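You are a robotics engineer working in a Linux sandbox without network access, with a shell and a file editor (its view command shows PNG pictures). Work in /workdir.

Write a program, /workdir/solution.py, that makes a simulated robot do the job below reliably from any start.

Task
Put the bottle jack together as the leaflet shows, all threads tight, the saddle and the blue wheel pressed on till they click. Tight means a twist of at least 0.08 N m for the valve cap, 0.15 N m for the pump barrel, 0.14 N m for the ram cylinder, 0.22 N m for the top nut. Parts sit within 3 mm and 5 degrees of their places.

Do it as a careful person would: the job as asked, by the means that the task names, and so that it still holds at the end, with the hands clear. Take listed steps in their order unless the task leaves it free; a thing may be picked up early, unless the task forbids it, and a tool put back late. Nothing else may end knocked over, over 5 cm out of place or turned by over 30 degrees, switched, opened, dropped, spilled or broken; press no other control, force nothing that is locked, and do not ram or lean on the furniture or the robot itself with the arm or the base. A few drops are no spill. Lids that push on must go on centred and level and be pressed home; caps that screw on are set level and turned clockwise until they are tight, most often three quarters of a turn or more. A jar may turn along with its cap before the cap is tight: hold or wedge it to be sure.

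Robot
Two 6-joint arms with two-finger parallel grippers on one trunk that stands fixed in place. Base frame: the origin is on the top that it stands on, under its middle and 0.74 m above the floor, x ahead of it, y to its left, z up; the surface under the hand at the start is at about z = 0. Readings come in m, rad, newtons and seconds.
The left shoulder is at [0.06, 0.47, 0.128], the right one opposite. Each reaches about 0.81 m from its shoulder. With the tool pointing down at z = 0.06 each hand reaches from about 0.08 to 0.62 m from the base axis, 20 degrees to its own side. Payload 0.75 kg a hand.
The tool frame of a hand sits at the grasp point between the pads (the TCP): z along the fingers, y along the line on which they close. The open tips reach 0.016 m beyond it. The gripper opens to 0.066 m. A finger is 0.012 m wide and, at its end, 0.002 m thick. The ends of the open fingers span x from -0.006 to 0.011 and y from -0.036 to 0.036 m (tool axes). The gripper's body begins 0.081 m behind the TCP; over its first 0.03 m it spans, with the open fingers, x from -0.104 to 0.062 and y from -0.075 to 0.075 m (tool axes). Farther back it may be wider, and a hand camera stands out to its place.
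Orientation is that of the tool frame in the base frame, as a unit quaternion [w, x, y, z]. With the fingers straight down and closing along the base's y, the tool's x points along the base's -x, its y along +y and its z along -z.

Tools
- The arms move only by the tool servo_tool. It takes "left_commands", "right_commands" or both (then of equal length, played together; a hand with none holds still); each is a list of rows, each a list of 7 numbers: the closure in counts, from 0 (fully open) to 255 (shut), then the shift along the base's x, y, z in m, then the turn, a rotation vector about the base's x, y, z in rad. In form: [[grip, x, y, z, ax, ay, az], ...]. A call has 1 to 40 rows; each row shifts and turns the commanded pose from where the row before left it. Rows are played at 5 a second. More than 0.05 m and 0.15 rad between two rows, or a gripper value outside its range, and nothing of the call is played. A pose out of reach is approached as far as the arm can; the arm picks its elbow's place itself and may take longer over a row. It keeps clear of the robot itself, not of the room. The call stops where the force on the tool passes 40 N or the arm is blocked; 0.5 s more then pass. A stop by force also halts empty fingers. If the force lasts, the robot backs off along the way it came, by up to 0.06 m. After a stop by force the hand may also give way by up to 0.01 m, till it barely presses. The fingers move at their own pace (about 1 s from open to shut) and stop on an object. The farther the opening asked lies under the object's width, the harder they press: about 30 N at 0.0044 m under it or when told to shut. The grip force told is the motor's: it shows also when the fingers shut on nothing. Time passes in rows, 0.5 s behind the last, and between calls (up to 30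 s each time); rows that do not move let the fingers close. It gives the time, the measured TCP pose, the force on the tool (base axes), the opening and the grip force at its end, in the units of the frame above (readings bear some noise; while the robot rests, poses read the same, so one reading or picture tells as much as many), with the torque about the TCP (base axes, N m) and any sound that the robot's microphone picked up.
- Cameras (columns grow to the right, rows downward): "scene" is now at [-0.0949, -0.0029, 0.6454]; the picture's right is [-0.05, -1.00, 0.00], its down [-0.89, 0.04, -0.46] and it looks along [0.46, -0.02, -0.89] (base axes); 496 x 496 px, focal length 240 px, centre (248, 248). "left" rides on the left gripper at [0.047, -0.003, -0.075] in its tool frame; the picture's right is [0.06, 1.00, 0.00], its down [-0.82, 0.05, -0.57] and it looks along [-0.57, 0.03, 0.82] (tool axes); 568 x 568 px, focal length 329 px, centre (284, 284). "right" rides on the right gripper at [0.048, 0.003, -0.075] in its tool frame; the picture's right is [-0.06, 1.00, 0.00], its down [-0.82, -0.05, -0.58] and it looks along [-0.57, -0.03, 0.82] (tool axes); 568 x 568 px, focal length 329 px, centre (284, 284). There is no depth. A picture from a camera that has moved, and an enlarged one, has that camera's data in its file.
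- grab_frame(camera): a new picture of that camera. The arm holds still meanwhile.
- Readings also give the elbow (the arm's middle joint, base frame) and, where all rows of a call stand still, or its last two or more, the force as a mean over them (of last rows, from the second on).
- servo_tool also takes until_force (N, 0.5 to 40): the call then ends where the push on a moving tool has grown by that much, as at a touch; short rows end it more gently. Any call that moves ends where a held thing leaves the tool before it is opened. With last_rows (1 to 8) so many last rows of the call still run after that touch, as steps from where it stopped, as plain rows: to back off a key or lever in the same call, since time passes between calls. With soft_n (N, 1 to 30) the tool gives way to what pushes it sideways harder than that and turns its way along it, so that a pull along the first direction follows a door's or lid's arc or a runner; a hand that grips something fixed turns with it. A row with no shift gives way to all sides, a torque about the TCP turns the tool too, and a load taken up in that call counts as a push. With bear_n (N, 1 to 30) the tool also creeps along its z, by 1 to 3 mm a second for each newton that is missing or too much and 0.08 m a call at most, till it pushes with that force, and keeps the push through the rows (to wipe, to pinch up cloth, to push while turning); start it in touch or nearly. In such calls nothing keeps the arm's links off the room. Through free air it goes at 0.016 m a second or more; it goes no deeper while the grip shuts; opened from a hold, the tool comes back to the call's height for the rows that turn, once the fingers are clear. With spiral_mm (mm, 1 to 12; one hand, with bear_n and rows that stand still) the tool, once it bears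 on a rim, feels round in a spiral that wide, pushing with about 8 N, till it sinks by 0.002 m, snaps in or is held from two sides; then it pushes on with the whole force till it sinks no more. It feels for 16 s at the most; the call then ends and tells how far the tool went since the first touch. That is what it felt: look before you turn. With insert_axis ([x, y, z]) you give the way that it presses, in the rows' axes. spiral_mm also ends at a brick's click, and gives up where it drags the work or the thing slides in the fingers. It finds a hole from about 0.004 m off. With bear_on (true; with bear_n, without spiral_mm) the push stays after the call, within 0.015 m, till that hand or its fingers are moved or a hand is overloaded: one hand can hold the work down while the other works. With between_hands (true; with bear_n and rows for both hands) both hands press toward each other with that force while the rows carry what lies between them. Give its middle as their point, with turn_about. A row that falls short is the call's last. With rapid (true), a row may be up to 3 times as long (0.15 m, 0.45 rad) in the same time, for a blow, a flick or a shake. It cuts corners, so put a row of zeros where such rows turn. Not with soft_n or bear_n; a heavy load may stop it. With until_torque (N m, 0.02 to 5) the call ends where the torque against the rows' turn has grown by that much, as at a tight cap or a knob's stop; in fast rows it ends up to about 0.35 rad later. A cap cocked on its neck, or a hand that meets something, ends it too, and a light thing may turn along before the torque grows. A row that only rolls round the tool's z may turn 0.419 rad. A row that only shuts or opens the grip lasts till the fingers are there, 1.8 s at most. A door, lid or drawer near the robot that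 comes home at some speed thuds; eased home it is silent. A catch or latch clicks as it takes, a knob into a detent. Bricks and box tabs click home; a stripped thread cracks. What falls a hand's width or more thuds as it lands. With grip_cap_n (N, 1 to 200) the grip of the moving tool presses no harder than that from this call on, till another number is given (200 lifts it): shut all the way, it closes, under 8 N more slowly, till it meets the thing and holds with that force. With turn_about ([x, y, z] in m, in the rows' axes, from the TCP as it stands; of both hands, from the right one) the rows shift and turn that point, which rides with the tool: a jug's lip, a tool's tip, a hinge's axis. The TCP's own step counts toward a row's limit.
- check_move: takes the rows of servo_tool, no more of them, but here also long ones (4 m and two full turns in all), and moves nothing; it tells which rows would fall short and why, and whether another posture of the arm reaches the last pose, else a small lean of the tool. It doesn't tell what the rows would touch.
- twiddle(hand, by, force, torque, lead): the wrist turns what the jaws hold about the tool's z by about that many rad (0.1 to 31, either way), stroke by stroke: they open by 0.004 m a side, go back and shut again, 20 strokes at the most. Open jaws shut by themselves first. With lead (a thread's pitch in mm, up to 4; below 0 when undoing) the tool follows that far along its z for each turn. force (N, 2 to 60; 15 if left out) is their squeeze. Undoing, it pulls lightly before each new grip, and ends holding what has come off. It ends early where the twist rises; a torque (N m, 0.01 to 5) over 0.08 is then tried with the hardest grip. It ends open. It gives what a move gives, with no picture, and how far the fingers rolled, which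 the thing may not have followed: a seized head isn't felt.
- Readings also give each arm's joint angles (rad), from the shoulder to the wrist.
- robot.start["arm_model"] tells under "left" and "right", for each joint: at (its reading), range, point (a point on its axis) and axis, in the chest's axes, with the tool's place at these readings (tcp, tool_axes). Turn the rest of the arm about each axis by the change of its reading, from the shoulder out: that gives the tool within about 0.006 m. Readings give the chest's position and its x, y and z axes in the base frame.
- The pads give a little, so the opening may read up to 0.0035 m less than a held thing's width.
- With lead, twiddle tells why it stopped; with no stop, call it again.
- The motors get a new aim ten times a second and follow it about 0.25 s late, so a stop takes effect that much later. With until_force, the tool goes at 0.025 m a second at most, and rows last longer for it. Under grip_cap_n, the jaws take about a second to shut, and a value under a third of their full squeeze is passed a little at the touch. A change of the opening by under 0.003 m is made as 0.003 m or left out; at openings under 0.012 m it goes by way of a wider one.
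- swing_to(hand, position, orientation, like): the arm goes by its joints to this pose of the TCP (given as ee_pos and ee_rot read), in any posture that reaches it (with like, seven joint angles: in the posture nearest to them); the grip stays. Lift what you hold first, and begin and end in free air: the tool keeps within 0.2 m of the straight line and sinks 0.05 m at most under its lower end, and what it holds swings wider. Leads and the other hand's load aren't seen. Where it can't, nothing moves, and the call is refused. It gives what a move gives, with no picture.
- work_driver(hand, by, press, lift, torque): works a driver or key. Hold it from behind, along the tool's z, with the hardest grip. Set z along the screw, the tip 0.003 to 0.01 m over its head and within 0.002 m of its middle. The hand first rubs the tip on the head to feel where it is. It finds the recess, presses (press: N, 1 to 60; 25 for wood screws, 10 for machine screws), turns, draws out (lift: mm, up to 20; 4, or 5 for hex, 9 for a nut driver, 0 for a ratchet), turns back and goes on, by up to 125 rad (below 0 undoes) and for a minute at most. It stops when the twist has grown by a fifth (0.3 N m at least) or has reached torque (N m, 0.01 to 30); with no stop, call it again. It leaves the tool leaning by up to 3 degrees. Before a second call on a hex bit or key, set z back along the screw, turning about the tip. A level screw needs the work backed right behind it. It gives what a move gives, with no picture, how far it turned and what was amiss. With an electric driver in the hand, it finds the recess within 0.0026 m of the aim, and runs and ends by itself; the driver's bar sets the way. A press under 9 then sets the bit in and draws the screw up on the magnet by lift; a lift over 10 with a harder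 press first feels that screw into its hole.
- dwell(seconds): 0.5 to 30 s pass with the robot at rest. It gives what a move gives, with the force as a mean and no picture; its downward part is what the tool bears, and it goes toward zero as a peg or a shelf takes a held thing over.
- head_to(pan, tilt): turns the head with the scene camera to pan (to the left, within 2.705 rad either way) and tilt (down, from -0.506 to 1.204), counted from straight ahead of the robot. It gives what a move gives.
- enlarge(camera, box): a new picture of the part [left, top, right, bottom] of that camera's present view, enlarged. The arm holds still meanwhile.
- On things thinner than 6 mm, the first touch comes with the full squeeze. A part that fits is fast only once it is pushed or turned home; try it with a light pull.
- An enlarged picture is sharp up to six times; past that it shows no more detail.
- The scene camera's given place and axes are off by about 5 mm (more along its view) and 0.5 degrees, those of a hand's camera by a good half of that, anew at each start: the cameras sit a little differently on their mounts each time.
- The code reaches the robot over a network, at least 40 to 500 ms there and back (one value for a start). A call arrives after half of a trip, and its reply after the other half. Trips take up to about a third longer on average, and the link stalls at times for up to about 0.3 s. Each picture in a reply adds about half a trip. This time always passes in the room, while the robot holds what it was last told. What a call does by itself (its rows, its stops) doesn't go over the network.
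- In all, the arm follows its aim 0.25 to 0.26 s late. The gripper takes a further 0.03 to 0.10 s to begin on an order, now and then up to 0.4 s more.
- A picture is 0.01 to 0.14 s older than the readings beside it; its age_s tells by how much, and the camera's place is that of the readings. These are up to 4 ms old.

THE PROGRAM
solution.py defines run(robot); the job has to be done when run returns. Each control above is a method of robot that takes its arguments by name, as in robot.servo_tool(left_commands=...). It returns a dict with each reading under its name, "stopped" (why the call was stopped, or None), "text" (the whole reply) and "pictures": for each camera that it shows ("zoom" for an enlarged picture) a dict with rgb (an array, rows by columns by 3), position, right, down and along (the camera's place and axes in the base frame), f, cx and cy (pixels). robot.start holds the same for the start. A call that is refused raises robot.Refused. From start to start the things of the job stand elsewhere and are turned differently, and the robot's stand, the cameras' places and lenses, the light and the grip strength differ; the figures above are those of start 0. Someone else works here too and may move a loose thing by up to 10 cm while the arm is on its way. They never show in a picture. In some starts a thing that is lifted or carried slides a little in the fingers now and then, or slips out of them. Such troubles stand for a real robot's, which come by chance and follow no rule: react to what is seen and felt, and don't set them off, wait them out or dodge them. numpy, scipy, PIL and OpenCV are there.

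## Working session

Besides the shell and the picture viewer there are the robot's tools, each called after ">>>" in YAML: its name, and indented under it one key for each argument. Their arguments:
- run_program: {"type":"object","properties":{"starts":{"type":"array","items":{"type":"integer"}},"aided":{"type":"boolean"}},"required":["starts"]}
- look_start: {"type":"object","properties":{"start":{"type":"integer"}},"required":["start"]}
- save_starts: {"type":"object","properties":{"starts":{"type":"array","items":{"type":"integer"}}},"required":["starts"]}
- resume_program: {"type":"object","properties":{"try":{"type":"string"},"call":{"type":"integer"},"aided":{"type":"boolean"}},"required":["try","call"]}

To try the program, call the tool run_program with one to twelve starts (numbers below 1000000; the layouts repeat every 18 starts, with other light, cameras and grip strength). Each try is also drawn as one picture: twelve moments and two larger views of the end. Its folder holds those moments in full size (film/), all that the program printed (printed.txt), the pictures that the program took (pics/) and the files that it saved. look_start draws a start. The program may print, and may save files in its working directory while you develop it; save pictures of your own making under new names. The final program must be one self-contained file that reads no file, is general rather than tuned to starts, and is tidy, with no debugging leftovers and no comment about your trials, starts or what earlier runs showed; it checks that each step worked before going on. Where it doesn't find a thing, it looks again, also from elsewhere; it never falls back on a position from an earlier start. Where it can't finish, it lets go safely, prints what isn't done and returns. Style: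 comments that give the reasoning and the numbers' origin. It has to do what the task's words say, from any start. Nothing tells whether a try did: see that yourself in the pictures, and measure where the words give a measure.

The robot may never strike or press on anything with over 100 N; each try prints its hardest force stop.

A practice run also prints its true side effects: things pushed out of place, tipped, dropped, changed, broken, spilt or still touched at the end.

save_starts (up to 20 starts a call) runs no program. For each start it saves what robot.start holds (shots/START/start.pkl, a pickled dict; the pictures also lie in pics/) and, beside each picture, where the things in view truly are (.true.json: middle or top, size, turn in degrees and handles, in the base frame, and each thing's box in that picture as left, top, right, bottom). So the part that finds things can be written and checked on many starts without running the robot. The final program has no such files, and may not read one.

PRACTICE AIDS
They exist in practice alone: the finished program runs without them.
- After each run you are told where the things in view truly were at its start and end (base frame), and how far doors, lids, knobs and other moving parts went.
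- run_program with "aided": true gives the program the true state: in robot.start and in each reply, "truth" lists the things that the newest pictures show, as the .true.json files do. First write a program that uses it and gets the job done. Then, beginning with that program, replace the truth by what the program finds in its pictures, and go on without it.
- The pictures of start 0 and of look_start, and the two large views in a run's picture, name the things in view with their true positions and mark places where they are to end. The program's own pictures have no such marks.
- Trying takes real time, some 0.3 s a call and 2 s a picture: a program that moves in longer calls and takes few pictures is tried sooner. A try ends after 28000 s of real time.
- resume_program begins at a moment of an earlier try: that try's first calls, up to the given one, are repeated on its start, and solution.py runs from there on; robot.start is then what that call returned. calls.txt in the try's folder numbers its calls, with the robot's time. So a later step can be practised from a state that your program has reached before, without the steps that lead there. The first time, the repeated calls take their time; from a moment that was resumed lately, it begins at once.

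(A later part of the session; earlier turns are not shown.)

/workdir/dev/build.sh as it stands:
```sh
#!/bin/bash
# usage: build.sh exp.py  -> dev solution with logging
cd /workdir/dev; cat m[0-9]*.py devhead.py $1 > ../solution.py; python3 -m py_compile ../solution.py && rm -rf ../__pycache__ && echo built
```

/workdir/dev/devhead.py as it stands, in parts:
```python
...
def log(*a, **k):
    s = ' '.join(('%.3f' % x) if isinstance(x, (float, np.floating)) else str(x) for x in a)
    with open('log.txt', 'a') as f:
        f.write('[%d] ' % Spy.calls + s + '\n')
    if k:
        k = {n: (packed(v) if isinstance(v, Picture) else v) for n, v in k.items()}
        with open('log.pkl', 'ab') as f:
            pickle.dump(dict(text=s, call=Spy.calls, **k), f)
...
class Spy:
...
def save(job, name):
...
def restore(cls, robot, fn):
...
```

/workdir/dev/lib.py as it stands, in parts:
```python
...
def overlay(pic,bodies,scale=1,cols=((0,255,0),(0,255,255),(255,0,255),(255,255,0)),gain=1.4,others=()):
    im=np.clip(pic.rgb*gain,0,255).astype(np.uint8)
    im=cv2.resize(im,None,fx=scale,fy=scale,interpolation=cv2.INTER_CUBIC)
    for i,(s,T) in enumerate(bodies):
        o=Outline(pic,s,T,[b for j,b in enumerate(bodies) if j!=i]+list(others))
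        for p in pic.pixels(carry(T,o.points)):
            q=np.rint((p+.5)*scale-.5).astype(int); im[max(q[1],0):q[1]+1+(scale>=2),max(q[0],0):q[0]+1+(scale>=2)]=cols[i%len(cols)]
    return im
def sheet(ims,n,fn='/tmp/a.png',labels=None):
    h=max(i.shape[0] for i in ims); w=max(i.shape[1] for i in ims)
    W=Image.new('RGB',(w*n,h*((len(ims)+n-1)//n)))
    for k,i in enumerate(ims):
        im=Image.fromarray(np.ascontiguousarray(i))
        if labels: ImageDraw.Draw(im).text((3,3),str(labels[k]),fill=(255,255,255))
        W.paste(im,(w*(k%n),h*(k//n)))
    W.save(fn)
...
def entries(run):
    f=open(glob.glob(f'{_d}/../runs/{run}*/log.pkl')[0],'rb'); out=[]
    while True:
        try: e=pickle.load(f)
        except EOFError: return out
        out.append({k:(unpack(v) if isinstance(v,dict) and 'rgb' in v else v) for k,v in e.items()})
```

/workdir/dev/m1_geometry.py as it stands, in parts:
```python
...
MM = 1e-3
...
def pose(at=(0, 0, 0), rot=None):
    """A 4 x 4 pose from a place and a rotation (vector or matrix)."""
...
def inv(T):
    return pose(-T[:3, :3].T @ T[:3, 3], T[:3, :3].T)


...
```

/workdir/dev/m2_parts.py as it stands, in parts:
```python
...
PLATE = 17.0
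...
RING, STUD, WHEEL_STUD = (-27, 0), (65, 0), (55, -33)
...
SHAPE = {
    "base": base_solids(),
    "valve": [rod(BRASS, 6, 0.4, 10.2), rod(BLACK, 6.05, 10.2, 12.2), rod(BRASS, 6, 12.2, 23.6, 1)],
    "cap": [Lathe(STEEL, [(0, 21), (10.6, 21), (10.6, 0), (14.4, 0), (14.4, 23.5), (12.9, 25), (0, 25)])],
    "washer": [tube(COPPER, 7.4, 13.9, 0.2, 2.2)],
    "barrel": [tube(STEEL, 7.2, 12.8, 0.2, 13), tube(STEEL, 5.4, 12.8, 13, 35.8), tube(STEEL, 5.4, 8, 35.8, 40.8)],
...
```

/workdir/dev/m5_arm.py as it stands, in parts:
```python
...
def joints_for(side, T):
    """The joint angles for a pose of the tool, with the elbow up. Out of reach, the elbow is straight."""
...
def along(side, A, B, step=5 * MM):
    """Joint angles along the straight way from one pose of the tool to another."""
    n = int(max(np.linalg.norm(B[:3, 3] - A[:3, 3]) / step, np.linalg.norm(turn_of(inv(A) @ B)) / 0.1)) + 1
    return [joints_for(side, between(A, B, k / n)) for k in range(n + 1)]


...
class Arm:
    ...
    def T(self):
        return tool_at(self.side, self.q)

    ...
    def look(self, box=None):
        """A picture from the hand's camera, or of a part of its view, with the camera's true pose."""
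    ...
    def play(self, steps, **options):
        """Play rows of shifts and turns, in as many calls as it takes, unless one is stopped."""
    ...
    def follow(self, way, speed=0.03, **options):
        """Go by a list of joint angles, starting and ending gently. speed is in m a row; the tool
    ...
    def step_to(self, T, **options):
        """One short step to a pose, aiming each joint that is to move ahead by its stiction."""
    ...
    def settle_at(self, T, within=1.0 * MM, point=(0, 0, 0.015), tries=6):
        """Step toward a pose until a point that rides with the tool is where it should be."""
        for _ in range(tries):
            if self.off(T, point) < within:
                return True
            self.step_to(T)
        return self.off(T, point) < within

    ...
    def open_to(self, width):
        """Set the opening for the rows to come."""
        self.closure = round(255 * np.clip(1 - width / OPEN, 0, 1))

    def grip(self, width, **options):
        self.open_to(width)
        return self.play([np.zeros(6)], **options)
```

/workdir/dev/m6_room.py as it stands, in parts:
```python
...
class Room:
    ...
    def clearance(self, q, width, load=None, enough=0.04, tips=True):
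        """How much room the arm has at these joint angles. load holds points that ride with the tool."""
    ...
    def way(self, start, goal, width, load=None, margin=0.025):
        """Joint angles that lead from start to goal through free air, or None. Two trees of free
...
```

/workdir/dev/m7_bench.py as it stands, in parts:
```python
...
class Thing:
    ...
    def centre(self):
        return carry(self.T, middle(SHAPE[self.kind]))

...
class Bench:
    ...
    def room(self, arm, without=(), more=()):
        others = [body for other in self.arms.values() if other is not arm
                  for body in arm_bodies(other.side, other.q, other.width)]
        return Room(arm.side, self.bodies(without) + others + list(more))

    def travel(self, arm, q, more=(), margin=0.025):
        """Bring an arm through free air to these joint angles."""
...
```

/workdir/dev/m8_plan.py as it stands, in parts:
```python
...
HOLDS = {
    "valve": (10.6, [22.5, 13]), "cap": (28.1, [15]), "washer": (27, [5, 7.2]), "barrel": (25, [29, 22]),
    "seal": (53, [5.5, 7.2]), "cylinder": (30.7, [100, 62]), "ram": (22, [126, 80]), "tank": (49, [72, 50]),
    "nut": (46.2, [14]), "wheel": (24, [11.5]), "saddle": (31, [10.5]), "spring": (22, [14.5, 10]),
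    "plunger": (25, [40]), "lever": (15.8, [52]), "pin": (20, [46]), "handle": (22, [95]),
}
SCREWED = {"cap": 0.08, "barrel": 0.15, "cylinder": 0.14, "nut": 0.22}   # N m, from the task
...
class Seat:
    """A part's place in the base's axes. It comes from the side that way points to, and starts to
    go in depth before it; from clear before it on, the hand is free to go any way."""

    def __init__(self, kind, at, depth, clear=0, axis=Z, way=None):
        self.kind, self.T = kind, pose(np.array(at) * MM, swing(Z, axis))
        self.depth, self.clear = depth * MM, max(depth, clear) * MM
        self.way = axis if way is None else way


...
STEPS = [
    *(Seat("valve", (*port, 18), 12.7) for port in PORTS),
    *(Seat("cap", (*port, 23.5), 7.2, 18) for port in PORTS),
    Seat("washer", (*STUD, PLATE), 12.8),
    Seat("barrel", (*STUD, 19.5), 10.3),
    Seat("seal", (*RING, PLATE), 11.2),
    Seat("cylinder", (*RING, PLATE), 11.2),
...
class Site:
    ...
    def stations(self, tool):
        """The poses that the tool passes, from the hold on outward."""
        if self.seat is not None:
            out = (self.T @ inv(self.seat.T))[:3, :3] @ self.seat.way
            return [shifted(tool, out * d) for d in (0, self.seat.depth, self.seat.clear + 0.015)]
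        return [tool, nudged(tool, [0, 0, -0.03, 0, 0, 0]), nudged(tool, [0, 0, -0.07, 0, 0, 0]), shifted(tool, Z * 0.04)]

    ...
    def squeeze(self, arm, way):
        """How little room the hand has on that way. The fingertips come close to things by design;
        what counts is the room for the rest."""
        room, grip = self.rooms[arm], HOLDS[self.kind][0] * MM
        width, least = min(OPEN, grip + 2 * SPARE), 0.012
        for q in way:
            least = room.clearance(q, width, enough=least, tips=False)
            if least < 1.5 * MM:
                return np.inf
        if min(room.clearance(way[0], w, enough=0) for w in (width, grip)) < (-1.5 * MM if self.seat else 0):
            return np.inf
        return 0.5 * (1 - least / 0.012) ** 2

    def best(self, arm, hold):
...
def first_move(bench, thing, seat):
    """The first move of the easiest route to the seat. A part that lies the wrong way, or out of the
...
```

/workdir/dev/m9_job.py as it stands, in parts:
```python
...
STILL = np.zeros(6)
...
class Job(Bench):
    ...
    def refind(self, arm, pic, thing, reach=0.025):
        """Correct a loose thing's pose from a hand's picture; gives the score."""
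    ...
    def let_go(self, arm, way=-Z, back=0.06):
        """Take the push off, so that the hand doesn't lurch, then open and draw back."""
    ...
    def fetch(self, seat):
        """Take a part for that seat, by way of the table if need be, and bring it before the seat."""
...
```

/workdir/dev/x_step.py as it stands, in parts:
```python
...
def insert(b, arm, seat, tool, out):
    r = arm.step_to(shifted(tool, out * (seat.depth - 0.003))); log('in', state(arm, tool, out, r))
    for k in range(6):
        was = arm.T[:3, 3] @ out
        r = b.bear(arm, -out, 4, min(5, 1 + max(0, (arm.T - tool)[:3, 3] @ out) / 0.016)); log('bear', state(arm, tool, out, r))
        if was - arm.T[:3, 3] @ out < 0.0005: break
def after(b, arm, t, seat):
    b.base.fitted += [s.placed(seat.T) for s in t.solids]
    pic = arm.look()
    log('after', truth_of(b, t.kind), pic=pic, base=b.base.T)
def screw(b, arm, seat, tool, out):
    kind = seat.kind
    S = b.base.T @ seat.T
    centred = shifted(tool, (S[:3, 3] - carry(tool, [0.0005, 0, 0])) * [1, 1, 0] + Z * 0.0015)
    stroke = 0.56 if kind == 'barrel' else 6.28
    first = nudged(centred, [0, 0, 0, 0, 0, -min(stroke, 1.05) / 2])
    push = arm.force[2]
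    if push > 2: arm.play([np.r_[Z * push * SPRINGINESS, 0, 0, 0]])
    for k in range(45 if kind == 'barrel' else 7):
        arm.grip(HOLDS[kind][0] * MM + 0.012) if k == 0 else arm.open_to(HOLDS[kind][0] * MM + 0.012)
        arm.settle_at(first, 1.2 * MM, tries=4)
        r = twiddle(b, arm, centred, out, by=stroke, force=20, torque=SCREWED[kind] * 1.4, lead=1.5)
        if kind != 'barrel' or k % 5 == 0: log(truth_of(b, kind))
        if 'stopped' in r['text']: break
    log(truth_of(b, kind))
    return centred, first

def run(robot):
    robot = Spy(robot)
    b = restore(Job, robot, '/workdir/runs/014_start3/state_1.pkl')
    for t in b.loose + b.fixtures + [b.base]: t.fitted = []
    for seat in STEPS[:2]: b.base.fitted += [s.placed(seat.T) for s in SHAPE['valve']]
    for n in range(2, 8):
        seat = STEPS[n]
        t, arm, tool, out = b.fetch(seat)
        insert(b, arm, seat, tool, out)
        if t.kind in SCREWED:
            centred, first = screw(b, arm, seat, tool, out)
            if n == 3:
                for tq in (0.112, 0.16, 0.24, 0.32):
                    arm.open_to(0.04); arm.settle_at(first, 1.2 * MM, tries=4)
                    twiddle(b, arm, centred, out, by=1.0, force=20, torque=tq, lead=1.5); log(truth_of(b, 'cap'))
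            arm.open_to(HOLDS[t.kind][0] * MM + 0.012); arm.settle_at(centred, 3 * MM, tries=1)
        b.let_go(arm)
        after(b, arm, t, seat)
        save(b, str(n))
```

View /tmp/a.png

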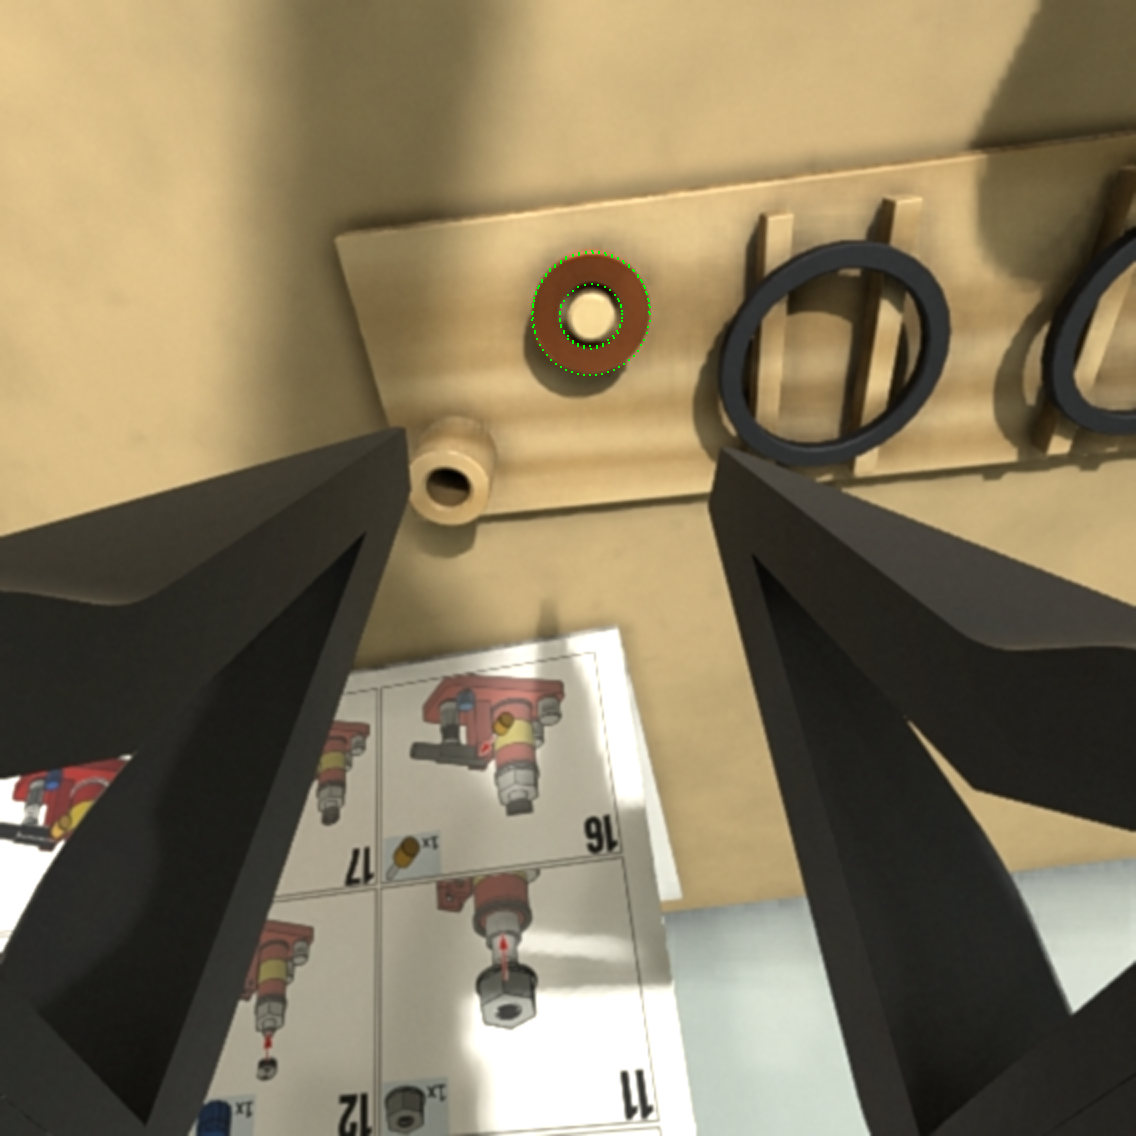

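View /workdir/runs/017_start3/film.png

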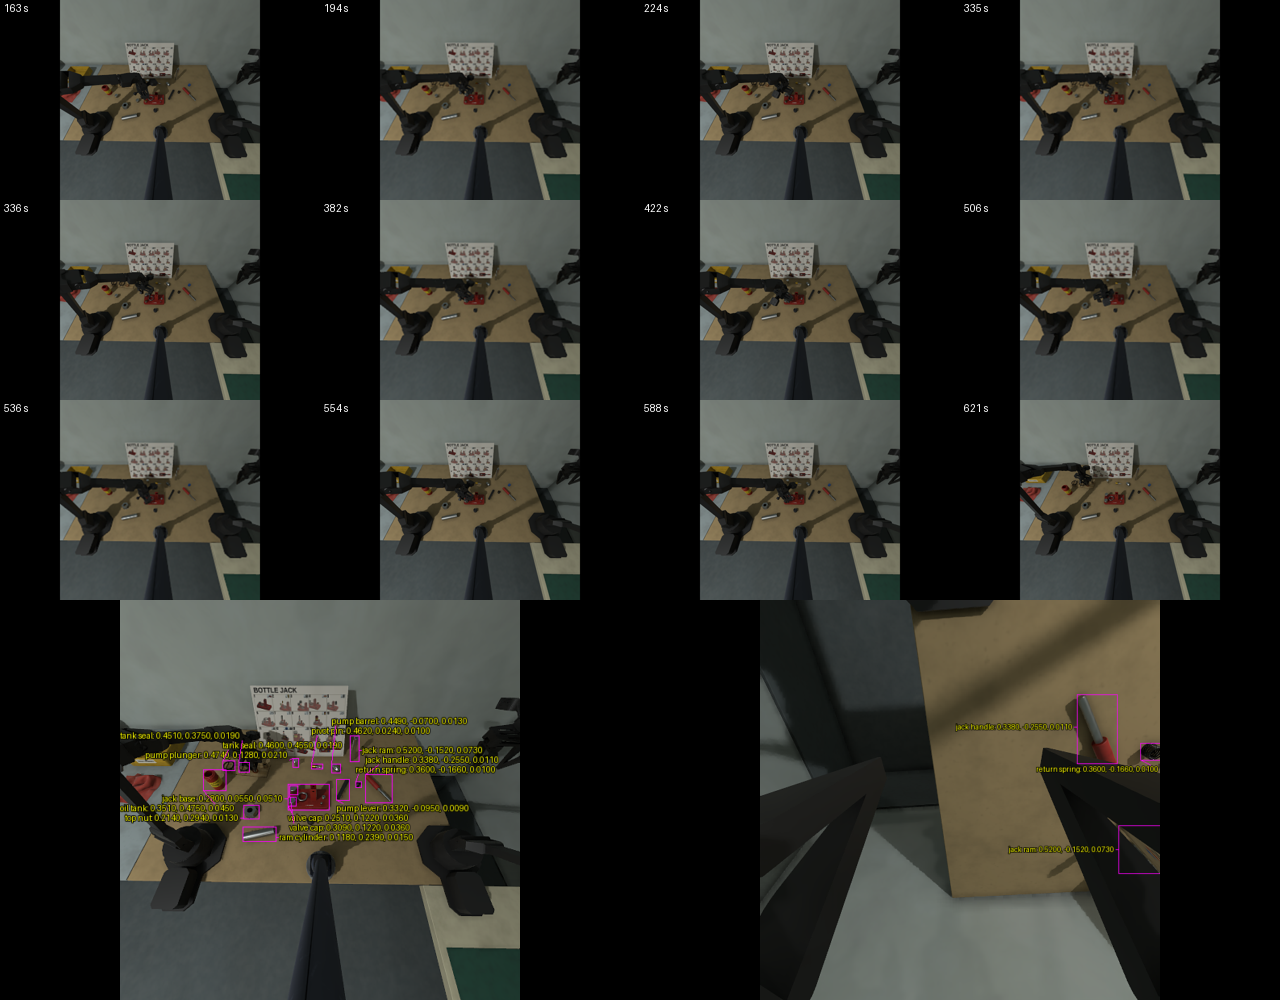

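```bash
cd /workdir/dev; tail -3 ../runs/017_start3/calls.txt; grep saved ../runs/017_start3/log.txt; python3 - <<'E'
s=open('m8_plan.py').read()
s=s.replace('"washer": (27, [5, 7.2])','"washer": (27, [2, 7])').replace('"seal": (53, [5.5, 7.2])','"seal": (53, [3, 7])')
s=s.replace('''    go in depth before it; from clear before it on, the hand is free to go any way."""

    def __init__(self, kind, at, depth, clear=0, axis=Z, way=None):''','''    go in depth before it; from clear before it on, the hand is free to go any way. A thin ring is
    let go drop before it, where the fingertips meet the plate."""

    def __init__(self, kind, at, depth, clear=0, axis=Z, way=None, drop=0):''')
s=s.replace('''        self.depth, self.clear = depth * MM, max(depth, clear) * MM
''','''        self.depth, self.clear, self.drop = depth * MM, max(depth, clear) * MM, drop * MM
''')
s=s.replace('Seat("washer", (*STUD, PLATE), 12.8)','Seat("washer", (*STUD, PLATE), 12.8, drop=5)').replace('Seat("seal", (*RING, PLATE), 11.2)','Seat("seal", (*RING, PLATE), 11.2, drop=4)')
s=s.replace('for d in (0, self.seat.depth, self.seat.clear + 0.015)]','for d in (self.seat.drop, self.seat.depth, self.seat.clear + 0.015)]')
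s=s.replace('''        """How little room the hand has on that way. The fingertips come close to things by design;
        what counts is the room for the rest."""''','''        """How little room the hand has on that way. The fingertips may come closer to things than the rest."""''')
s=s.replace('''        if min(room.clearance(way[0], w, enough=0) for w in (width, grip)) < (-1.5 * MM if self.seat else 0):
            return np.inf
        return 0.5 * (1 - least / 0.012) ** 2
''','''        tips = min(room.clearance(way[0], w, enough=0.006) for w in (width, grip))
        if tips < (-1.5 * MM if self.seat else 0):
            return np.inf
        return 0.5 * (1 - least / 0.012) ** 2 + 0.2 * (1 - tips / 0.006) ** 2
''')
open('m8_plan.py','w').write(s)

s=open('x_step.py').read()
s=s.replace("stroke = 0.56 if kind == 'barrel' else 6.28","stroke = 0.56 if kind == 'barrel' else 3.0").replace("range(45 if kind == 'barrel' else 7)","range(50 if kind == 'barrel' else 14)")
s=s[:s.index('def run')]+'''
def run(robot):
    robot = Spy(robot)
    b = restore(Job, robot, '/workdir/runs/017_start3/state_3.pkl')
    for n in range(4, 10):
        seat = STEPS[n]
        t, arm, tool, out = b.fetch(seat)
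        insert(b, arm, seat, tool, out)
        if t.kind in SCREWED:
            centred, first = screw(b, arm, seat, tool, out)
            arm.open_to(HOLDS[t.kind][0] * MM + 0.012); arm.settle_at(centred, 3 * MM, tries=1)
        b.let_go(arm)
        after(b, arm, t, seat)
        save(b, str(n))
'''
open('x_step.py','w').write(s)
E
./build.sh x_step.py
cat > show.sh <<'E'
#!/bin/bash
# usage: show.sh run [grep -v pattern]
sed -e 's/np.float64//g; s/array//g; s/  */ /g; s/\[ /[/g; s/ \]/]/g; s/fingers rolled/rolled/' /workdir/runs/$1*/log.txt | cut -c1-${W:-200} | grep -v -E "${2:-base 0|at hold|before|let go}"
E
chmod +x show.sh
```

```text
232 618.6 s servo_tool
233 619.5 s servo_tool
234 620.7 s servo_tool
[139] saved 2
[223] saved 3
built
```

>>> resume_program:
  try: "017_start3"
  call: 223
  aided: true

```text
start 3: the program crashed; ended at 1211 s after 292 calls; force stops 0; side effects: none; picture: runs/018_start3/film.png
truly, at the start (base frame, m): jack base middle [0.279, 0.058, 0.051], turned -90.0 degrees; check valve middle [0.366, 0.176, 0.012], turned -30.0 degrees; copper washer middle [0.428, 0.322, 0.017], turned -96.0 degrees; return spring middle [0.36, -0.166, 0.01], turned -20.0 degrees; pump plunger middle [0.474, 0.128, 0.021], turned -127.0 degrees; tank seal middle [0.461, 0.458, 0.019], turned -96.0 degrees; tank seal middle [0.452, 0.378, 0.019], turned -96.0 degrees; jack ram middle [0.52, -0.152, 0.073], turned -67.0 degrees; oil tank middle [0.351, 0.475, 0.045], turned -175.0 degrees; pump lever middle [0.332, -0.095, 0.009], turned -26.0 degrees; pivot pin middle [0.462, 0.024, 0.01], turned 169.0 degrees; jack handle middle [0.338, -0.255, 0.011], turned 33.0 degrees; valve cap middle [0.312, 0.394, 0.013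], turned 166.0 degrees; valve cap middle [0.265, 0.199, 0.013], turned 84.0 degrees; pump barrel middle [0.449, -0.07, 0.013], turned -138.0 degrees; ram cylinder middle [0.118, 0.239, 0.015], turned 104.0 degrees
truly, at the end (base frame, m): jack base middle [0.28, 0.055, 0.051], turned -90.0 degrees; return spring middle [0.36, -0.166, 0.01], turned -20.0 degrees; pump plunger middle [0.474, 0.128, 0.021], turned -127.0 degrees; tank seal middle [0.459, 0.456, 0.019], turned -97.0 degrees; tank seal middle [0.449, 0.376, 0.019], turned -101.0 degrees; jack ram middle [0.52, -0.152, 0.073], turned -67.0 degrees; oil tank middle [0.351, 0.475, 0.045], turned -175.0 degrees; pump lever middle [0.332, -0.095, 0.009], turned -26.0 degrees; pivot pin middle [0.462, 0.024, 0.01], turned 169.0 degrees; jack handle middle [0.338, -0.255, 0.011], turned 33.0 degrees; valve cap middle [0.251, 0.122, 0.036], turned 61.0 degrees; valve cap middle [0.309, 0.122, 0.036], turned 61.0 degrees; pump barrel middle [0.279, -0.01, 0.041], turned -49.0 degrees; ram cylinder middle [0.118, 0.239, 0.015], turned 104.0 degrees; top nut middle [0.214, 0.294, 0.013], turned -81.0 degrees; jack saddle middle [0.177, 0.043, 0.008], turned -84.0 degrees
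Traceback (most recent call last):
  File "solution.py", line 1681, in run
    t, arm, tool, out = b.fetch(seat)
                        ~~~~~~~^^^^^^
  File "solution.py", line 1573, in fetch
    self.pick(thing, move.arm, move.take)
    ~~~~~~~~~^^^^^^^^^^^^^^^^^^^^^^^^^^^^
  File "solution.py", line 1470, in pick
    raise Trouble("the %s is not where it was" % thing.kind)
<run_path>.Trouble: the cylinder is not where it was
```

```bash
cd /workdir/dev; ./show.sh 018 | head -150
```

```text
[223] plan washer 0.515 left tilts [0, 0] to [281.37 -5.99 17.]
[225] refind washer 0.960 [-6.36 3.85 0.] -0.005
[230] gripped 26.300 [0.23 -0.29 1.43 -0.09 0.36 -0.54]
[233] load washer 0.000 ((0.17), ([-0.09, 0.03, -0.03, -0. , -0. , -0.])) ((0.17), ([-0.09, 0.19, 0.11, -0.01, -0.19, -0.]))
[240] load washer 0.000 ((0.26), ([0.06, -0.11, 0.03, 0. , -0. , 0.])) ((0.27), ([-0.4 , 0.31, -0.78, -0.03, 0.5 , -0.]))
[247] in left 13.2 side [0.38 -0.79 0.] tilt [0.04 0.2 -0.13] F [-0.2 0.7 8.1] w 0.0 
[248] bear left 13.2 side [0.38 -0.79 0.] tilt [0.04 0.2 -0.13] F [1.14 -2.46 6.28] w 0.0 
[253] after []
[253] saved 4
[253] plan barrel 0.012 right tilts [0, 0] to [150. -179.5 12.6]
[256] refind barrel 0.929 [1.28 5.08 0.] 0.820
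[265] gripped 24.100 [0.14 0.16 2.79 1.63 -2.47 -0.37]
[268] load barrel 24.100 ((0.68), ([0.01, 0.09, 0.72, 0. , 0.26, 0.02])) ((0.68), ([-0.02, 0.1 , 0.75, 0.01, 0.76, 0.06]))
[272] put left 0.1 side [-0.02 -0.67 0.] tilt [0.07 0.34 -0.12] F [-1.04 -3.48 3.16] w 24.1 
[275] plan barrel 2.109 right tilts [45, 45] to [125. -25. 0.]
[277] refind barrel 0.946 [0.17 0.83 -0.] 0.054
[285] gripped 24.100 [0.25 -0.36 -0.05 2.77 4.4 12.51]
[288] load barrel 24.100 ((0.73), ([0.02, 0.12, -0.15, -0.03, -0.08, -0.03])) ((0.73), ([0.05, 0.12, -0.18, -0.06, -0.12, -0.06]))
[292] put left -3.0 side [0.87 1.36 0.] tilt [-0.05 0.09 -0.15] F [0.82 0.59 1.57] w 24.1 
[294] plan barrel 0.062 left tilts [0, 0] to [281.98 -7.69 19.5]
[297] refind barrel 0.888 [-0.92 0.91 -0.] 3.355
[302] gripped 24.800 [-0.17 -0.18 0.05 0.42 -1.61 -0.05]
[305] load barrel 24.800 ((0.7), ([1.02, -0.52, 0.81, -0.03, -0.17, -0.])) ((0.68), ([0.89, -0.47, 1.14, 0.1 , -0.23, 0.]))
[313] load barrel 24.800 ((0.7), ([0.05, -0.09, -0. , 0.02, -0.14, -0.])) ((0.69), ([0.19, -0.08, -0.22, 0.06, -0.49, -0.]))
[320] in left 8.8 side [-0.73 -0.46 0.] tilt [-0.09 -0.22 0.05] F [-2.1 2.5 3.4] w 24.8 
[321] bear left 8.5 side [-0.58 -0.2 0.] tilt [-0.18 -0.13 0.05] F [-2. 4.04 4.87] w 24.8 
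[327] twiddle [0.56, 20, 0.21, 1.5] left -0.4 side [0.2 -0.07] rot 16 F [2.43 -5.53 -0.16] w 38.5 rolled: 0.559 | strokes: 1 774.800
[328] [([65.0, -1.0, 45.0], 0, -78.0)]
[332] twiddle [0.56, 20, 0.21, 1.5] left 0.4 side [0. -0.17] rot 16 F [1.03 -2.56 0.64] w 38.5 rolled: 0.559 | strokes: 1 784.700
[337] twiddle [0.56, 20, 0.21, 1.5] left -5.2 side [0.05 2.47] rot 16 F [-1.23 3.02 -1.37] w 38.5 rolled: 0.559 | strokes: 1 795.900
[342] twiddle [0.56, 20, 0.21, 1.5] left -0.9 side [0.1 0.04] rot 16 F [0.24 -0.31 1.18] w 38.5 rolled: 0.559 | strokes: 1 806.800
[347] twiddle [0.56, 20, 0.21, 1.5] left -0.8 side [0. 0.23] rot 16 F [0.69 -2.1 1.] w 38.5 rolled: 0.559 | strokes: 1 817.600
[349] twiddle [0.56, 20, 0.21, 1.5] left -0.8 side [0.12 0.14] rot 16 F [-2.68 5.66 -0.47] w 38.5 rolled: 0.559 | strokes: 1 825.900
[350] [([65.0, -1.0, 45.0], 0, 131.0)]
[355] twiddle [0.56, 20, 0.21, 1.5] left -1.9 side [-0.2 -0.37] rot 16 F [1.69 -3.69 0.26] w 38.5 rolled: 0.559 | strokes: 1 836.700
[360] twiddle [0.56, 20, 0.21, 1.5] left -0.3 side [0.12 -1.07] rot 16 F [-2.13 4.69 -0.75] w 38.5 rolled: 0.559 | strokes: 1 847.300
[365] twiddle [0.56, 20, 0.21, 1.5] left -1.4 side [0.39 0.74] rot 16 F [0.2 -0.05 -0.1] w 38.5 rolled: 0.559 | strokes: 1 858.500
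[369] twiddle [0.56, 20, 0.21, 1.5] left -1.2 side [0.11 -0.27] rot 16 F [-0.54 1.47 -0.04] w 38.5 rolled: 0.559 | strokes: 1 868.500
[374] twiddle [0.56, 20, 0.21, 1.5] left -1.2 side [-0.09 -0.66] rot 16 F [0.53 -1.61 0.11] w 38.5 rolled: 0.559 | strokes: 1 879.500
[375] [([65.0, -1.0, 44.0], 0, -18.0)]
[378] twiddle [0.56, 20, 0.21, 1.5] left -1.8 side [-0.18 -0.66] rot 16 F [1.8 -3.78 0.84] w 38.5 rolled: 0.559 | strokes: 1 889.300
[380] twiddle [0.56, 20, 0.21, 1.5] left 2.4 side [0.33 0.02] rot 16 F [-1.29 3.24 -1.18] w 38.5 rolled: 0.559 | strokes: 1 897.600
[384] twiddle [0.56, 20, 0.21, 1.5] left -5.5 side [0.56 1.77] rot 16 F [1.85 -4.3 0.66] w 38.5 rolled: 0.559 | strokes: 1 907.300
[389] twiddle [0.56, 20, 0.21, 1.5] left -1.7 side [0.28 1.04] rot 15 F [-2.01 4.64 -1.96] w 38.5 rolled: 0.559 | strokes: 1 918.200
[391] twiddle [0.56, 20, 0.21, 1.5] left -0.8 side [-0.07 -0.96] rot 16 F [-0.98 1.58 -0.21] w 38.5 rolled: 0.559 | strokes: 1 926.400
[392] [([65.0, -1.0, 43.0], 0, -168.0)]
[396] twiddle [0.56, 20, 0.21, 1.5] left -0.7 side [-0.36 -2.28] rot 16 F [-1.65 2.68 -0.02] w 38.5 rolled: 0.559 | strokes: 1 936.700
[401] twiddle [0.56, 20, 0.21, 1.5] left -1.3 side [-0.2 0.03] rot 16 F [2.15 -4.98 -0.11] w 38.5 rolled: 0.559 | strokes: 1 947.300
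[406] twiddle [0.56, 20, 0.21, 1.5] left 3.5 side [1.05 -1.78] rot 16 F [-0.46 0.92 0.08] w 38.5 rolled: 0.559 | strokes: 1 958.200
[409] twiddle [0.56, 20, 0.21, 1.5] left -1.1 side [0.01 0.14] rot 16 F [-0.19 0.68 0.59] w 38.5 rolled: 0.559 | strokes: 1 967.400
[411] twiddle [0.56, 20, 0.21, 1.5] left 0.1 side [0.14 -1.17] rot 16 F [0.21 -0.72 1.19] w 38.5 rolled: 0.559 | strokes: 1 975.600
[412] [([65.0, -1.0, 43.0], 0, 41.0)]
[417] twiddle [0.56, 20, 0.21, 1.5] left -2.1 side [0.4 -0.06] rot 16 F [2.41 -5.68 -0.19] w 38.5 rolled: 0.559 | strokes: 1 986.700
[421] twiddle [0.56, 20, 0.21, 1.5] left 0.7 side [-0.17 -1.38] rot 16 F [1.15 -3.19 0.15] w 38.5 rolled: 0.559 | strokes: 1 996.700
[423] twiddle [0.56, 20, 0.21, 1.5] left -0.0 side [0.22 0.54] rot 16 F [-2.03 4.8 -1.81] w 38.5 rolled: 0.559 | strokes: 1 1005.000
[425] twiddle [0.56, 20, 0.21, 1.5] left -0.1 side [-0.26 -0.57] rot 16 F [-0.24 0.23 0.34] w 38.5 rolled: 0.559 | strokes: 1 1012.900
[427] twiddle [0.56, 20, 0.21, 1.5] left 1.7 side [-0.04 -1.38] rot 16 F [-0.5 0.6 0.68] w 38.5 rolled: 0.559 | strokes: 1 1021.400
[428] [([65.0, -1.0, 42.0], 0, -109.0)]
[433] twiddle [0.56, 20, 0.21, 1.5] left -2.2 side [-0.3 -0.77] rot 16 F [0.57 -2.17 -0.17] w 38.5 rolled: 0.559 | strokes: 1 1032.100
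[438] twiddle [0.56, 20, 0.21, 1.5] left -2.3 side [-0.09 -0.56] rot 16 F [0.05 -0.14 -2.8] w 38.5 rolled: 0.559 | strokes: 1 1043.200
[443] twiddle [0.56, 20, 0.21, 1.5] left -1.9 side [0.07 1.54] rot 16 F [1.08 -1.97 -1.56] w 38.5 rolled: 0.559 | strokes: 1 1054.500
[447] twiddle [0.56, 20, 0.21, 1.5] left -1.0 side [0.68 1.24] rot 16 F [2.18 -4.54 1.22] w 38.5 rolled: 0.559 | strokes: 1 1064.700
[452] twiddle [0.56, 20, 0.21, 1.5] left -1.8 side [0.08 1.04] rot 16 F [1.58 -3.83 1.42] w 38.5 rolled: 0.559 | strokes: 1 1075.500
[453] [([65.0, -1.0, 42.0], 0, 102.0)]
[457] twiddle [0.56, 20, 0.21, 1.5] left -1.2 side [-1.49 -0.28] rot 16 F [1.34 -2.68 0.81] w 38.5 rolled: 0.559 | strokes: 1 1085.800
[462] twiddle [0.56, 20, 0.21, 1.5] left -1.6 side [0.11 -0.36] rot 16 F [0.98 -1.71 0.34] w 38.5 rolled: 0.559 | strokes: 1 1096.700
[465] twiddle [0.56, 20, 0.21, 1.5] left 0.6 side [-0.17 -0.78] rot 16 F [-0.5 1.18 -0.41] w 38.5 rolled: 0.559 | strokes: 1 1105.800
[469] twiddle [0.56, 20, 0.21, 1.5] left 0.2 side [0.21 -0.27] rot 16 F [-1.85 3.74 -0.98] w 38.5 rolled: 0.559 | strokes: 1 1115.500
[471] twiddle [0.56, 20, 0.21, 1.5] left -1.4 side [-0.38 0.54] rot 28 F [-1.67 3.94 -1.02] w 38.9 rolled: 0.559 | strokes: 2 1132.800
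[472] [([65.0, -1.0, 41.0], 0, -45.0)]
[476] twiddle [0.56, 20, 0.21, 1.5] left 0.3 side [1.01 -0.57] rot -10 F [1.46 -3.2 0.68] w 38.5 rolled: 0.0 | strokes: 2 | stopped: the twist at the wrist rose to the torque asked for 1150.900
[477] [([65.0, -1.0, 41.0], 0, -49.0)]
[482] after [([65.0, -1.0, 41.0], 0, -49.0)]
[482] saved 5
[482] plan seal 0.209 left tilts [0, 0] to [282.1 84.54 17.]
[484] refind seal 0.930 [-9.83 2.44 0.] 8.359
[490] gripped 51.100 [-0.77 -0.03 -0.57 -0.23 2.31 4.48]
[493] load seal 51.100 ((0.18), ([0.01, -0.09, 0.05, 0. , 0.01, -0.])) ((0.14), ([-0.65, -0.39, -1.58, 0.08, 0.34, -0.01]))
[498] load seal 51.100 ((0.18), ([-0.04, -0.12, 0.19, 0. , 0.05, -0.])) ((0.22), ([-2.26, -0.47, 3.6 , 0. , -1.16, -0.01]))
[505] in left 8.2 side [-1.27 0.55 0.] tilt [0.23 0.06 0.46] F [0.5 -1.1 2.] w 51.1 
[506] bear left 2.9 side [-1.28 0.65 0.] tilt [0.15 -0.02 0.22] F [-0.54 0.49 6.79] w 50.7 
[507] bear left 2.9 side [-1.38 0.65 0.] tilt [0.15 -0.02 0.3] F [-0.17 -0.33 6.09] w 51.1 
[512] after [([-321.0, 169.0, 19.0], 0, -101.0)]
[512] saved 6
[512] plan cylinder 1.558 right tilts [45, 45] to [125. -25. 0.]
[515] refind cylinder 0.585 [-2.06 -19.59 -0.] 1.027
```

```bash
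cd /workdir/dev; export OMP_NUM_THREADS=1; python3 - <<'E'
from lib import *
E=entries('018')
ims=[];lab=[]
for e in E:
    t=e['text']
    if 'pic' not in e: continue
    p=e['pic']
    if t.startswith('load washer') or t.startswith('load seal'):
        ims.append(overlay(p,[(SHAPE[e['kind']],inv(e['mount'])@e['seen'])])); lab.append(f"{e['call']} {t[:12]}")
    elif t.startswith('refind seal') or t.startswith('refind cyl'):
        ims.append(overlay(p,[(SHAPE[e['kind']],inv(p.T)@e['T'])])); lab.append(f"{e['call']} {t[:12]}")
sheet(ims,3,labels=lab)
E
```

```text
(no output)
```

View /tmp/a.png

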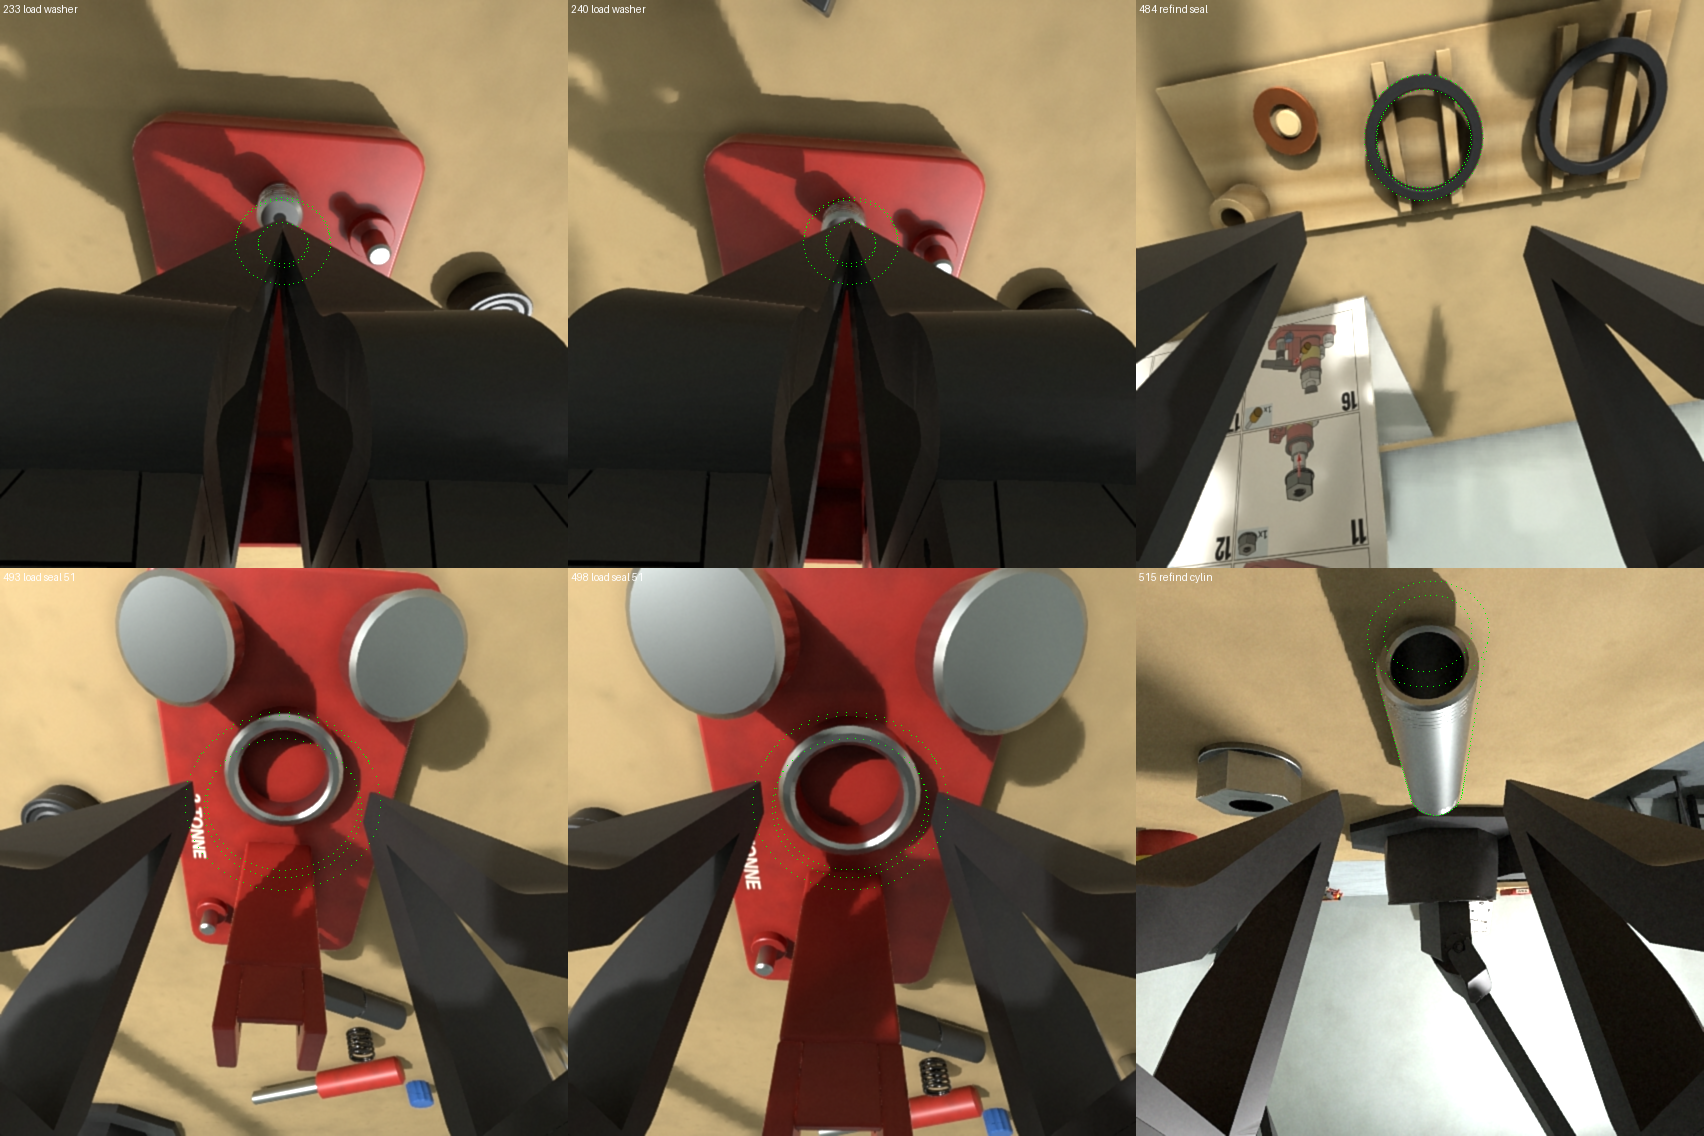

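```bash
cd /workdir/dev; grep -A1 -E "^\[(229|230|231|232|490|491|492)\]" ../runs/018_start3/replies.txt | cut -c1-420; cat x_probe.py | head -50
```

```text
[229] servo_tool {'left_commands': 1}
    clock: 616.4 | left_ee_pos: [0.4287, 0.3195, 0.0343] | left_force: [3.1, -1.8, 0.6] | left_moment: [0.05, 0.06, -0.02] | left_width: 0.0451 | left_grasp_force: 0.0
[230] servo_tool {'left_commands': 1}
    clock: 617.7 | left_ee_pos: [0.4285, 0.3196, 0.0335] | left_force: [1.4, 0.0, -0.8] | left_mean force: [2.24, -0.75, -0.08] | left_moment: [-0.02, -0.13, -0.01] | left_width: 0.0263 | left_grasp_force: 33.1
[231] servo_tool {'left_commands': 6}
    clock: 619.5 | left_ee_pos: [0.4265, 0.3208, 0.0534] | left_force: [1.2, -1.6, 0.6] | left_moment: [0.11, 0.2, -0.04] | left_width: 0.0 | left_grasp_force: 25.7 | stopped in row 4 (left hand): the held thing left the tool; the commanded pose is now the measured one
[232] servo_tool {'left_commands': 24}
    clock: 625.7 | left_ee_pos: [0.2771, -0.0077, 0.0545] | left_force: [5.3, -9.8, -1.2] | left_moment: [0.12, 0.08, 0.06] | left_width: 0.0 | left_grasp_force: 25.7
--
[490] servo_tool {'left_commands': 1}
    clock: 1170.2 | left_ee_pos: [0.4518, 0.3747, 0.0315] | left_force: [-1.9, 0.1, -1.7] | left_mean force: [-1.85, 0.22, -1.46] | left_moment: [0.05, -0.11, -0.05] | left_width: 0.0511 | left_grasp_force: 0.6
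[491] servo_tool {'left_commands': 6}
    clock: 1172.0 | left_ee_pos: [0.4516, 0.3749, 0.0718] | left_force: [1.1, -0.4, -3.5] | left_moment: [0.0, -0.15, -0.03] | left_width: 0.0511 | left_grasp_force: 0.0
[492] servo_tool {'left_commands': 18}
    clock: 1176.7 | left_ee_pos: [0.2784, 0.079, 0.0723] | left_force: [-1.9, 4.8, 1.5] | left_moment: [0.15, 0.16, 0.03] | left_width: 0.0511 | left_grasp_force: 0.0

def relook(b, arm, t, T):
    b.travel(arm, joints_for(arm.side, nudged(T, [0, 0, -0.07, 0, 0, 0])))
    pic = arm.look()
    W = match(pic, SHAPE[t.kind], t.T, 50)[1]
    t.T, s = settle(pic, SHAPE[t.kind], W, arm.in_view(), reach=8)
    log('look', t.kind, s, t.centre * 1e3)

def run(robot):
    robot = Spy(robot)
    b = restore(Bench, robot, '/workdir/runs/011_start3/state_cal.pkl')
    arm = b.arms['left']; arm.note(robot.start)
    cyl = [t for t in b.loose if t.kind == 'cylinder'][0]
    def Tc(zc):
        a = cyl.T[:3, 2] * np.sign(cyl.T[1, 2]); return pose(cyl.centre + Z * zc, np.c_[a, np.cross(-Z, a), -Z])
    relook(b, arm, cyl, Tc(0))
    arm.grip(0.046)
    arm.follow(along('left', arm.T, Tc(0.025)))
    for zc in (17, 15, 13, 10, 7, 4, 2):
        T = Tc(zc * MM); n = Spy.calls; ok = arm.settle_at(T, 0.6 * MM)
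        e = step_between(T, arm.T) * 1e3; n = Spy.calls - n
        r = arm.grip(0); log('cyl', zc, n, e, 'width', arm.width * 1e3, r['left_grasp_force'], step_between(T, arm.T) * 1e3); arm.grip(0.046)
    arm.follow(along('left', arm.T, Tc(0.08)))
    cap = [t for t in b.loose if t.kind == 'saddle'][0]; cap.kind = 'cap'
    def Tp(x, z=0.029): return nudged(pose([*cap.centre[:2], z], turn(Z * -1.0) @ DOWN), [-x, 0, 0, 0, 0, 0])
    for x in (0, 4, 8, -3, -6):
        relook(b, arm, cap, Tp(0))
        arm.follow(along('left', arm.T, Tp(x * MM, 0.05)))
        T = Tp(x * MM); n = Spy.calls; arm.settle_at(Tp(x * MM, 0.05), 1.5 * MM); arm.settle_at(T, 0.6 * MM)
        e = step_between(T, arm.T) * 1e3; n = Spy.calls - n
        r = arm.grip(0); log('cap', x, n, e, 'width', arm.width * 1e3, r['left_grasp_force'], step_between(T, arm.T) * 1e3, pic=arm.look()); arm.grip(0.046)
        arm.follow(along('left', arm.T, Tp(0, 0.1)))
    # the base
    B = b.base.T
    T = B @ pose((0.022, 0, 0.080), turn(Z * np.pi / 2) @ DOWN)
    b.travel(arm, joints_for('left', shifted(T, Z * 0.08)))
    arm.settle_at(shifted(T, Z * 0.05), 1.5 * MM); arm.settle_at(T)
    arm.note(robot.dwell(seconds=2)); log('before', arm.force)
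    arm.grip(0); log('width', arm.width * 1e3)
    for k in range(5):
        arm.play([[0, 0, 0.006, 0, 0, 0]] + [np.zeros(6)] * 3); log('lift', (arm.T - T)[:3, 3] * 1e3, arm.force, arm.width * 1e3)
    arm.note(robot.dwell(seconds=5)); log('lift', (arm.T - T)[:3, 3] * 1e3, arm.force, pic=arm.look())
    arm.follow(along('left', arm.T, pose((0.21, 0.12, 0.095), T[:3, :3])), speed=0.01)
    log('moved', arm.T[:3, 3], pic=arm.look())
    r = arm.play([[0, 0, -0.005, 0, 0, 0]] * 8, until_force=8); log('down', arm.T[:3, 3] * 1e3, r['stopped'], arm.force)
    arm.grip(0.05); log('open', arm.T[:3, 3] * 1e3)
    arm.follow(along('left', arm.T, shifted(arm.T, Z * 0.08)))
```

```bash
cd /workdir/dev; cat > x_ring.py <<'E'

def approach(b, arm, t, station, x=2.0):
    m = first_move(b, t, STEPS[4 if t.kind == 'washer' else 6])
    R = m.take[:3, :3]
    def at(dz): return pose(t.T[:3, 3] + Z * (station + dz) * MM, R) @ pose((-x * MM, 0, -0.01))
    arm.open_to(HOLDS[t.kind][0] * MM + 0.018)
    b.travel(arm, joints_for(arm.side, at(60)))
    b.refind(arm, arm.look(), t)
    arm.follow(along(arm.side, arm.T, at(20)), speed=0.015); arm.settle_at(at(20), 2 * MM); arm.settle_at(at(0), 0.6 * MM)
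    return at
def note(b, arm, t, at, r, what):
    pic = arm.look([134, 100, 434, 400])
    tr = [x for x in Spy.truth if t.kind in x['name']]
    log(what, 'tool', (arm.T - at(0))[:3, 3] * 1e3, 'w %.1f' % (arm.width * 1e3), r['left_grasp_force'], r['stopped'], [(x['centre'], x['tilt']) for x in tr][:2], pic=pic)

def run(robot):
    robot = Spy(robot)
    b = restore(Job, robot, '/workdir/runs/017_start3/state_3.pkl')
    arm = b.arms['left']
    t = [t for t in b.loose if t.kind == 'washer'][0]
    for cap in (200, 8):
        at = approach(b, arm, t, 2)
        r = arm.grip(0, grip_cap_n=cap); r = arm.play([STILL] * 3); note(b, arm, t, at, r, 'grip %s' % cap)
        for dz in (3, 6, 12):
            r = arm.step_to(at(dz)); note(b, arm, t, at, r, 'lift %s' % dz)
        arm.settle_at(at(4), 0.8 * MM)
        arm.grip(0.045)
        arm.follow(along('left', arm.T, at(60)))
    t = min((t for t in b.loose if t.kind == 'seal'), key=lambda t: t.centre[1])
    at = approach(b, arm, t, 3)
    for w in (48, 44):
        r = arm.grip(w * MM, grip_cap_n=200); r = arm.play([STILL] * 2); note(b, arm, t, at, r, 'grip %s' % w)
        r = arm.step_to(at(8)); note(b, arm, t, at, r, 'lift')
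        arm.settle_at(at(1), 0.8 * MM); arm.grip(0.066)
        arm.settle_at(at(0), 0.8 * MM)
    for cap in (1.5, 3, 8):
        r = arm.grip(0, grip_cap_n=cap); r = arm.play([STILL] * 5); note(b, arm, t, at, r, 'grip cap %s' % cap)
        r = arm.step_to(at(8)); note(b, arm, t, at, r, 'lift')
        arm.settle_at(at(1), 0.8 * MM); arm.grip(0.066)
        arm.settle_at(at(0), 0.8 * MM)
E
./build.sh x_ring.py
```

```text
built
```

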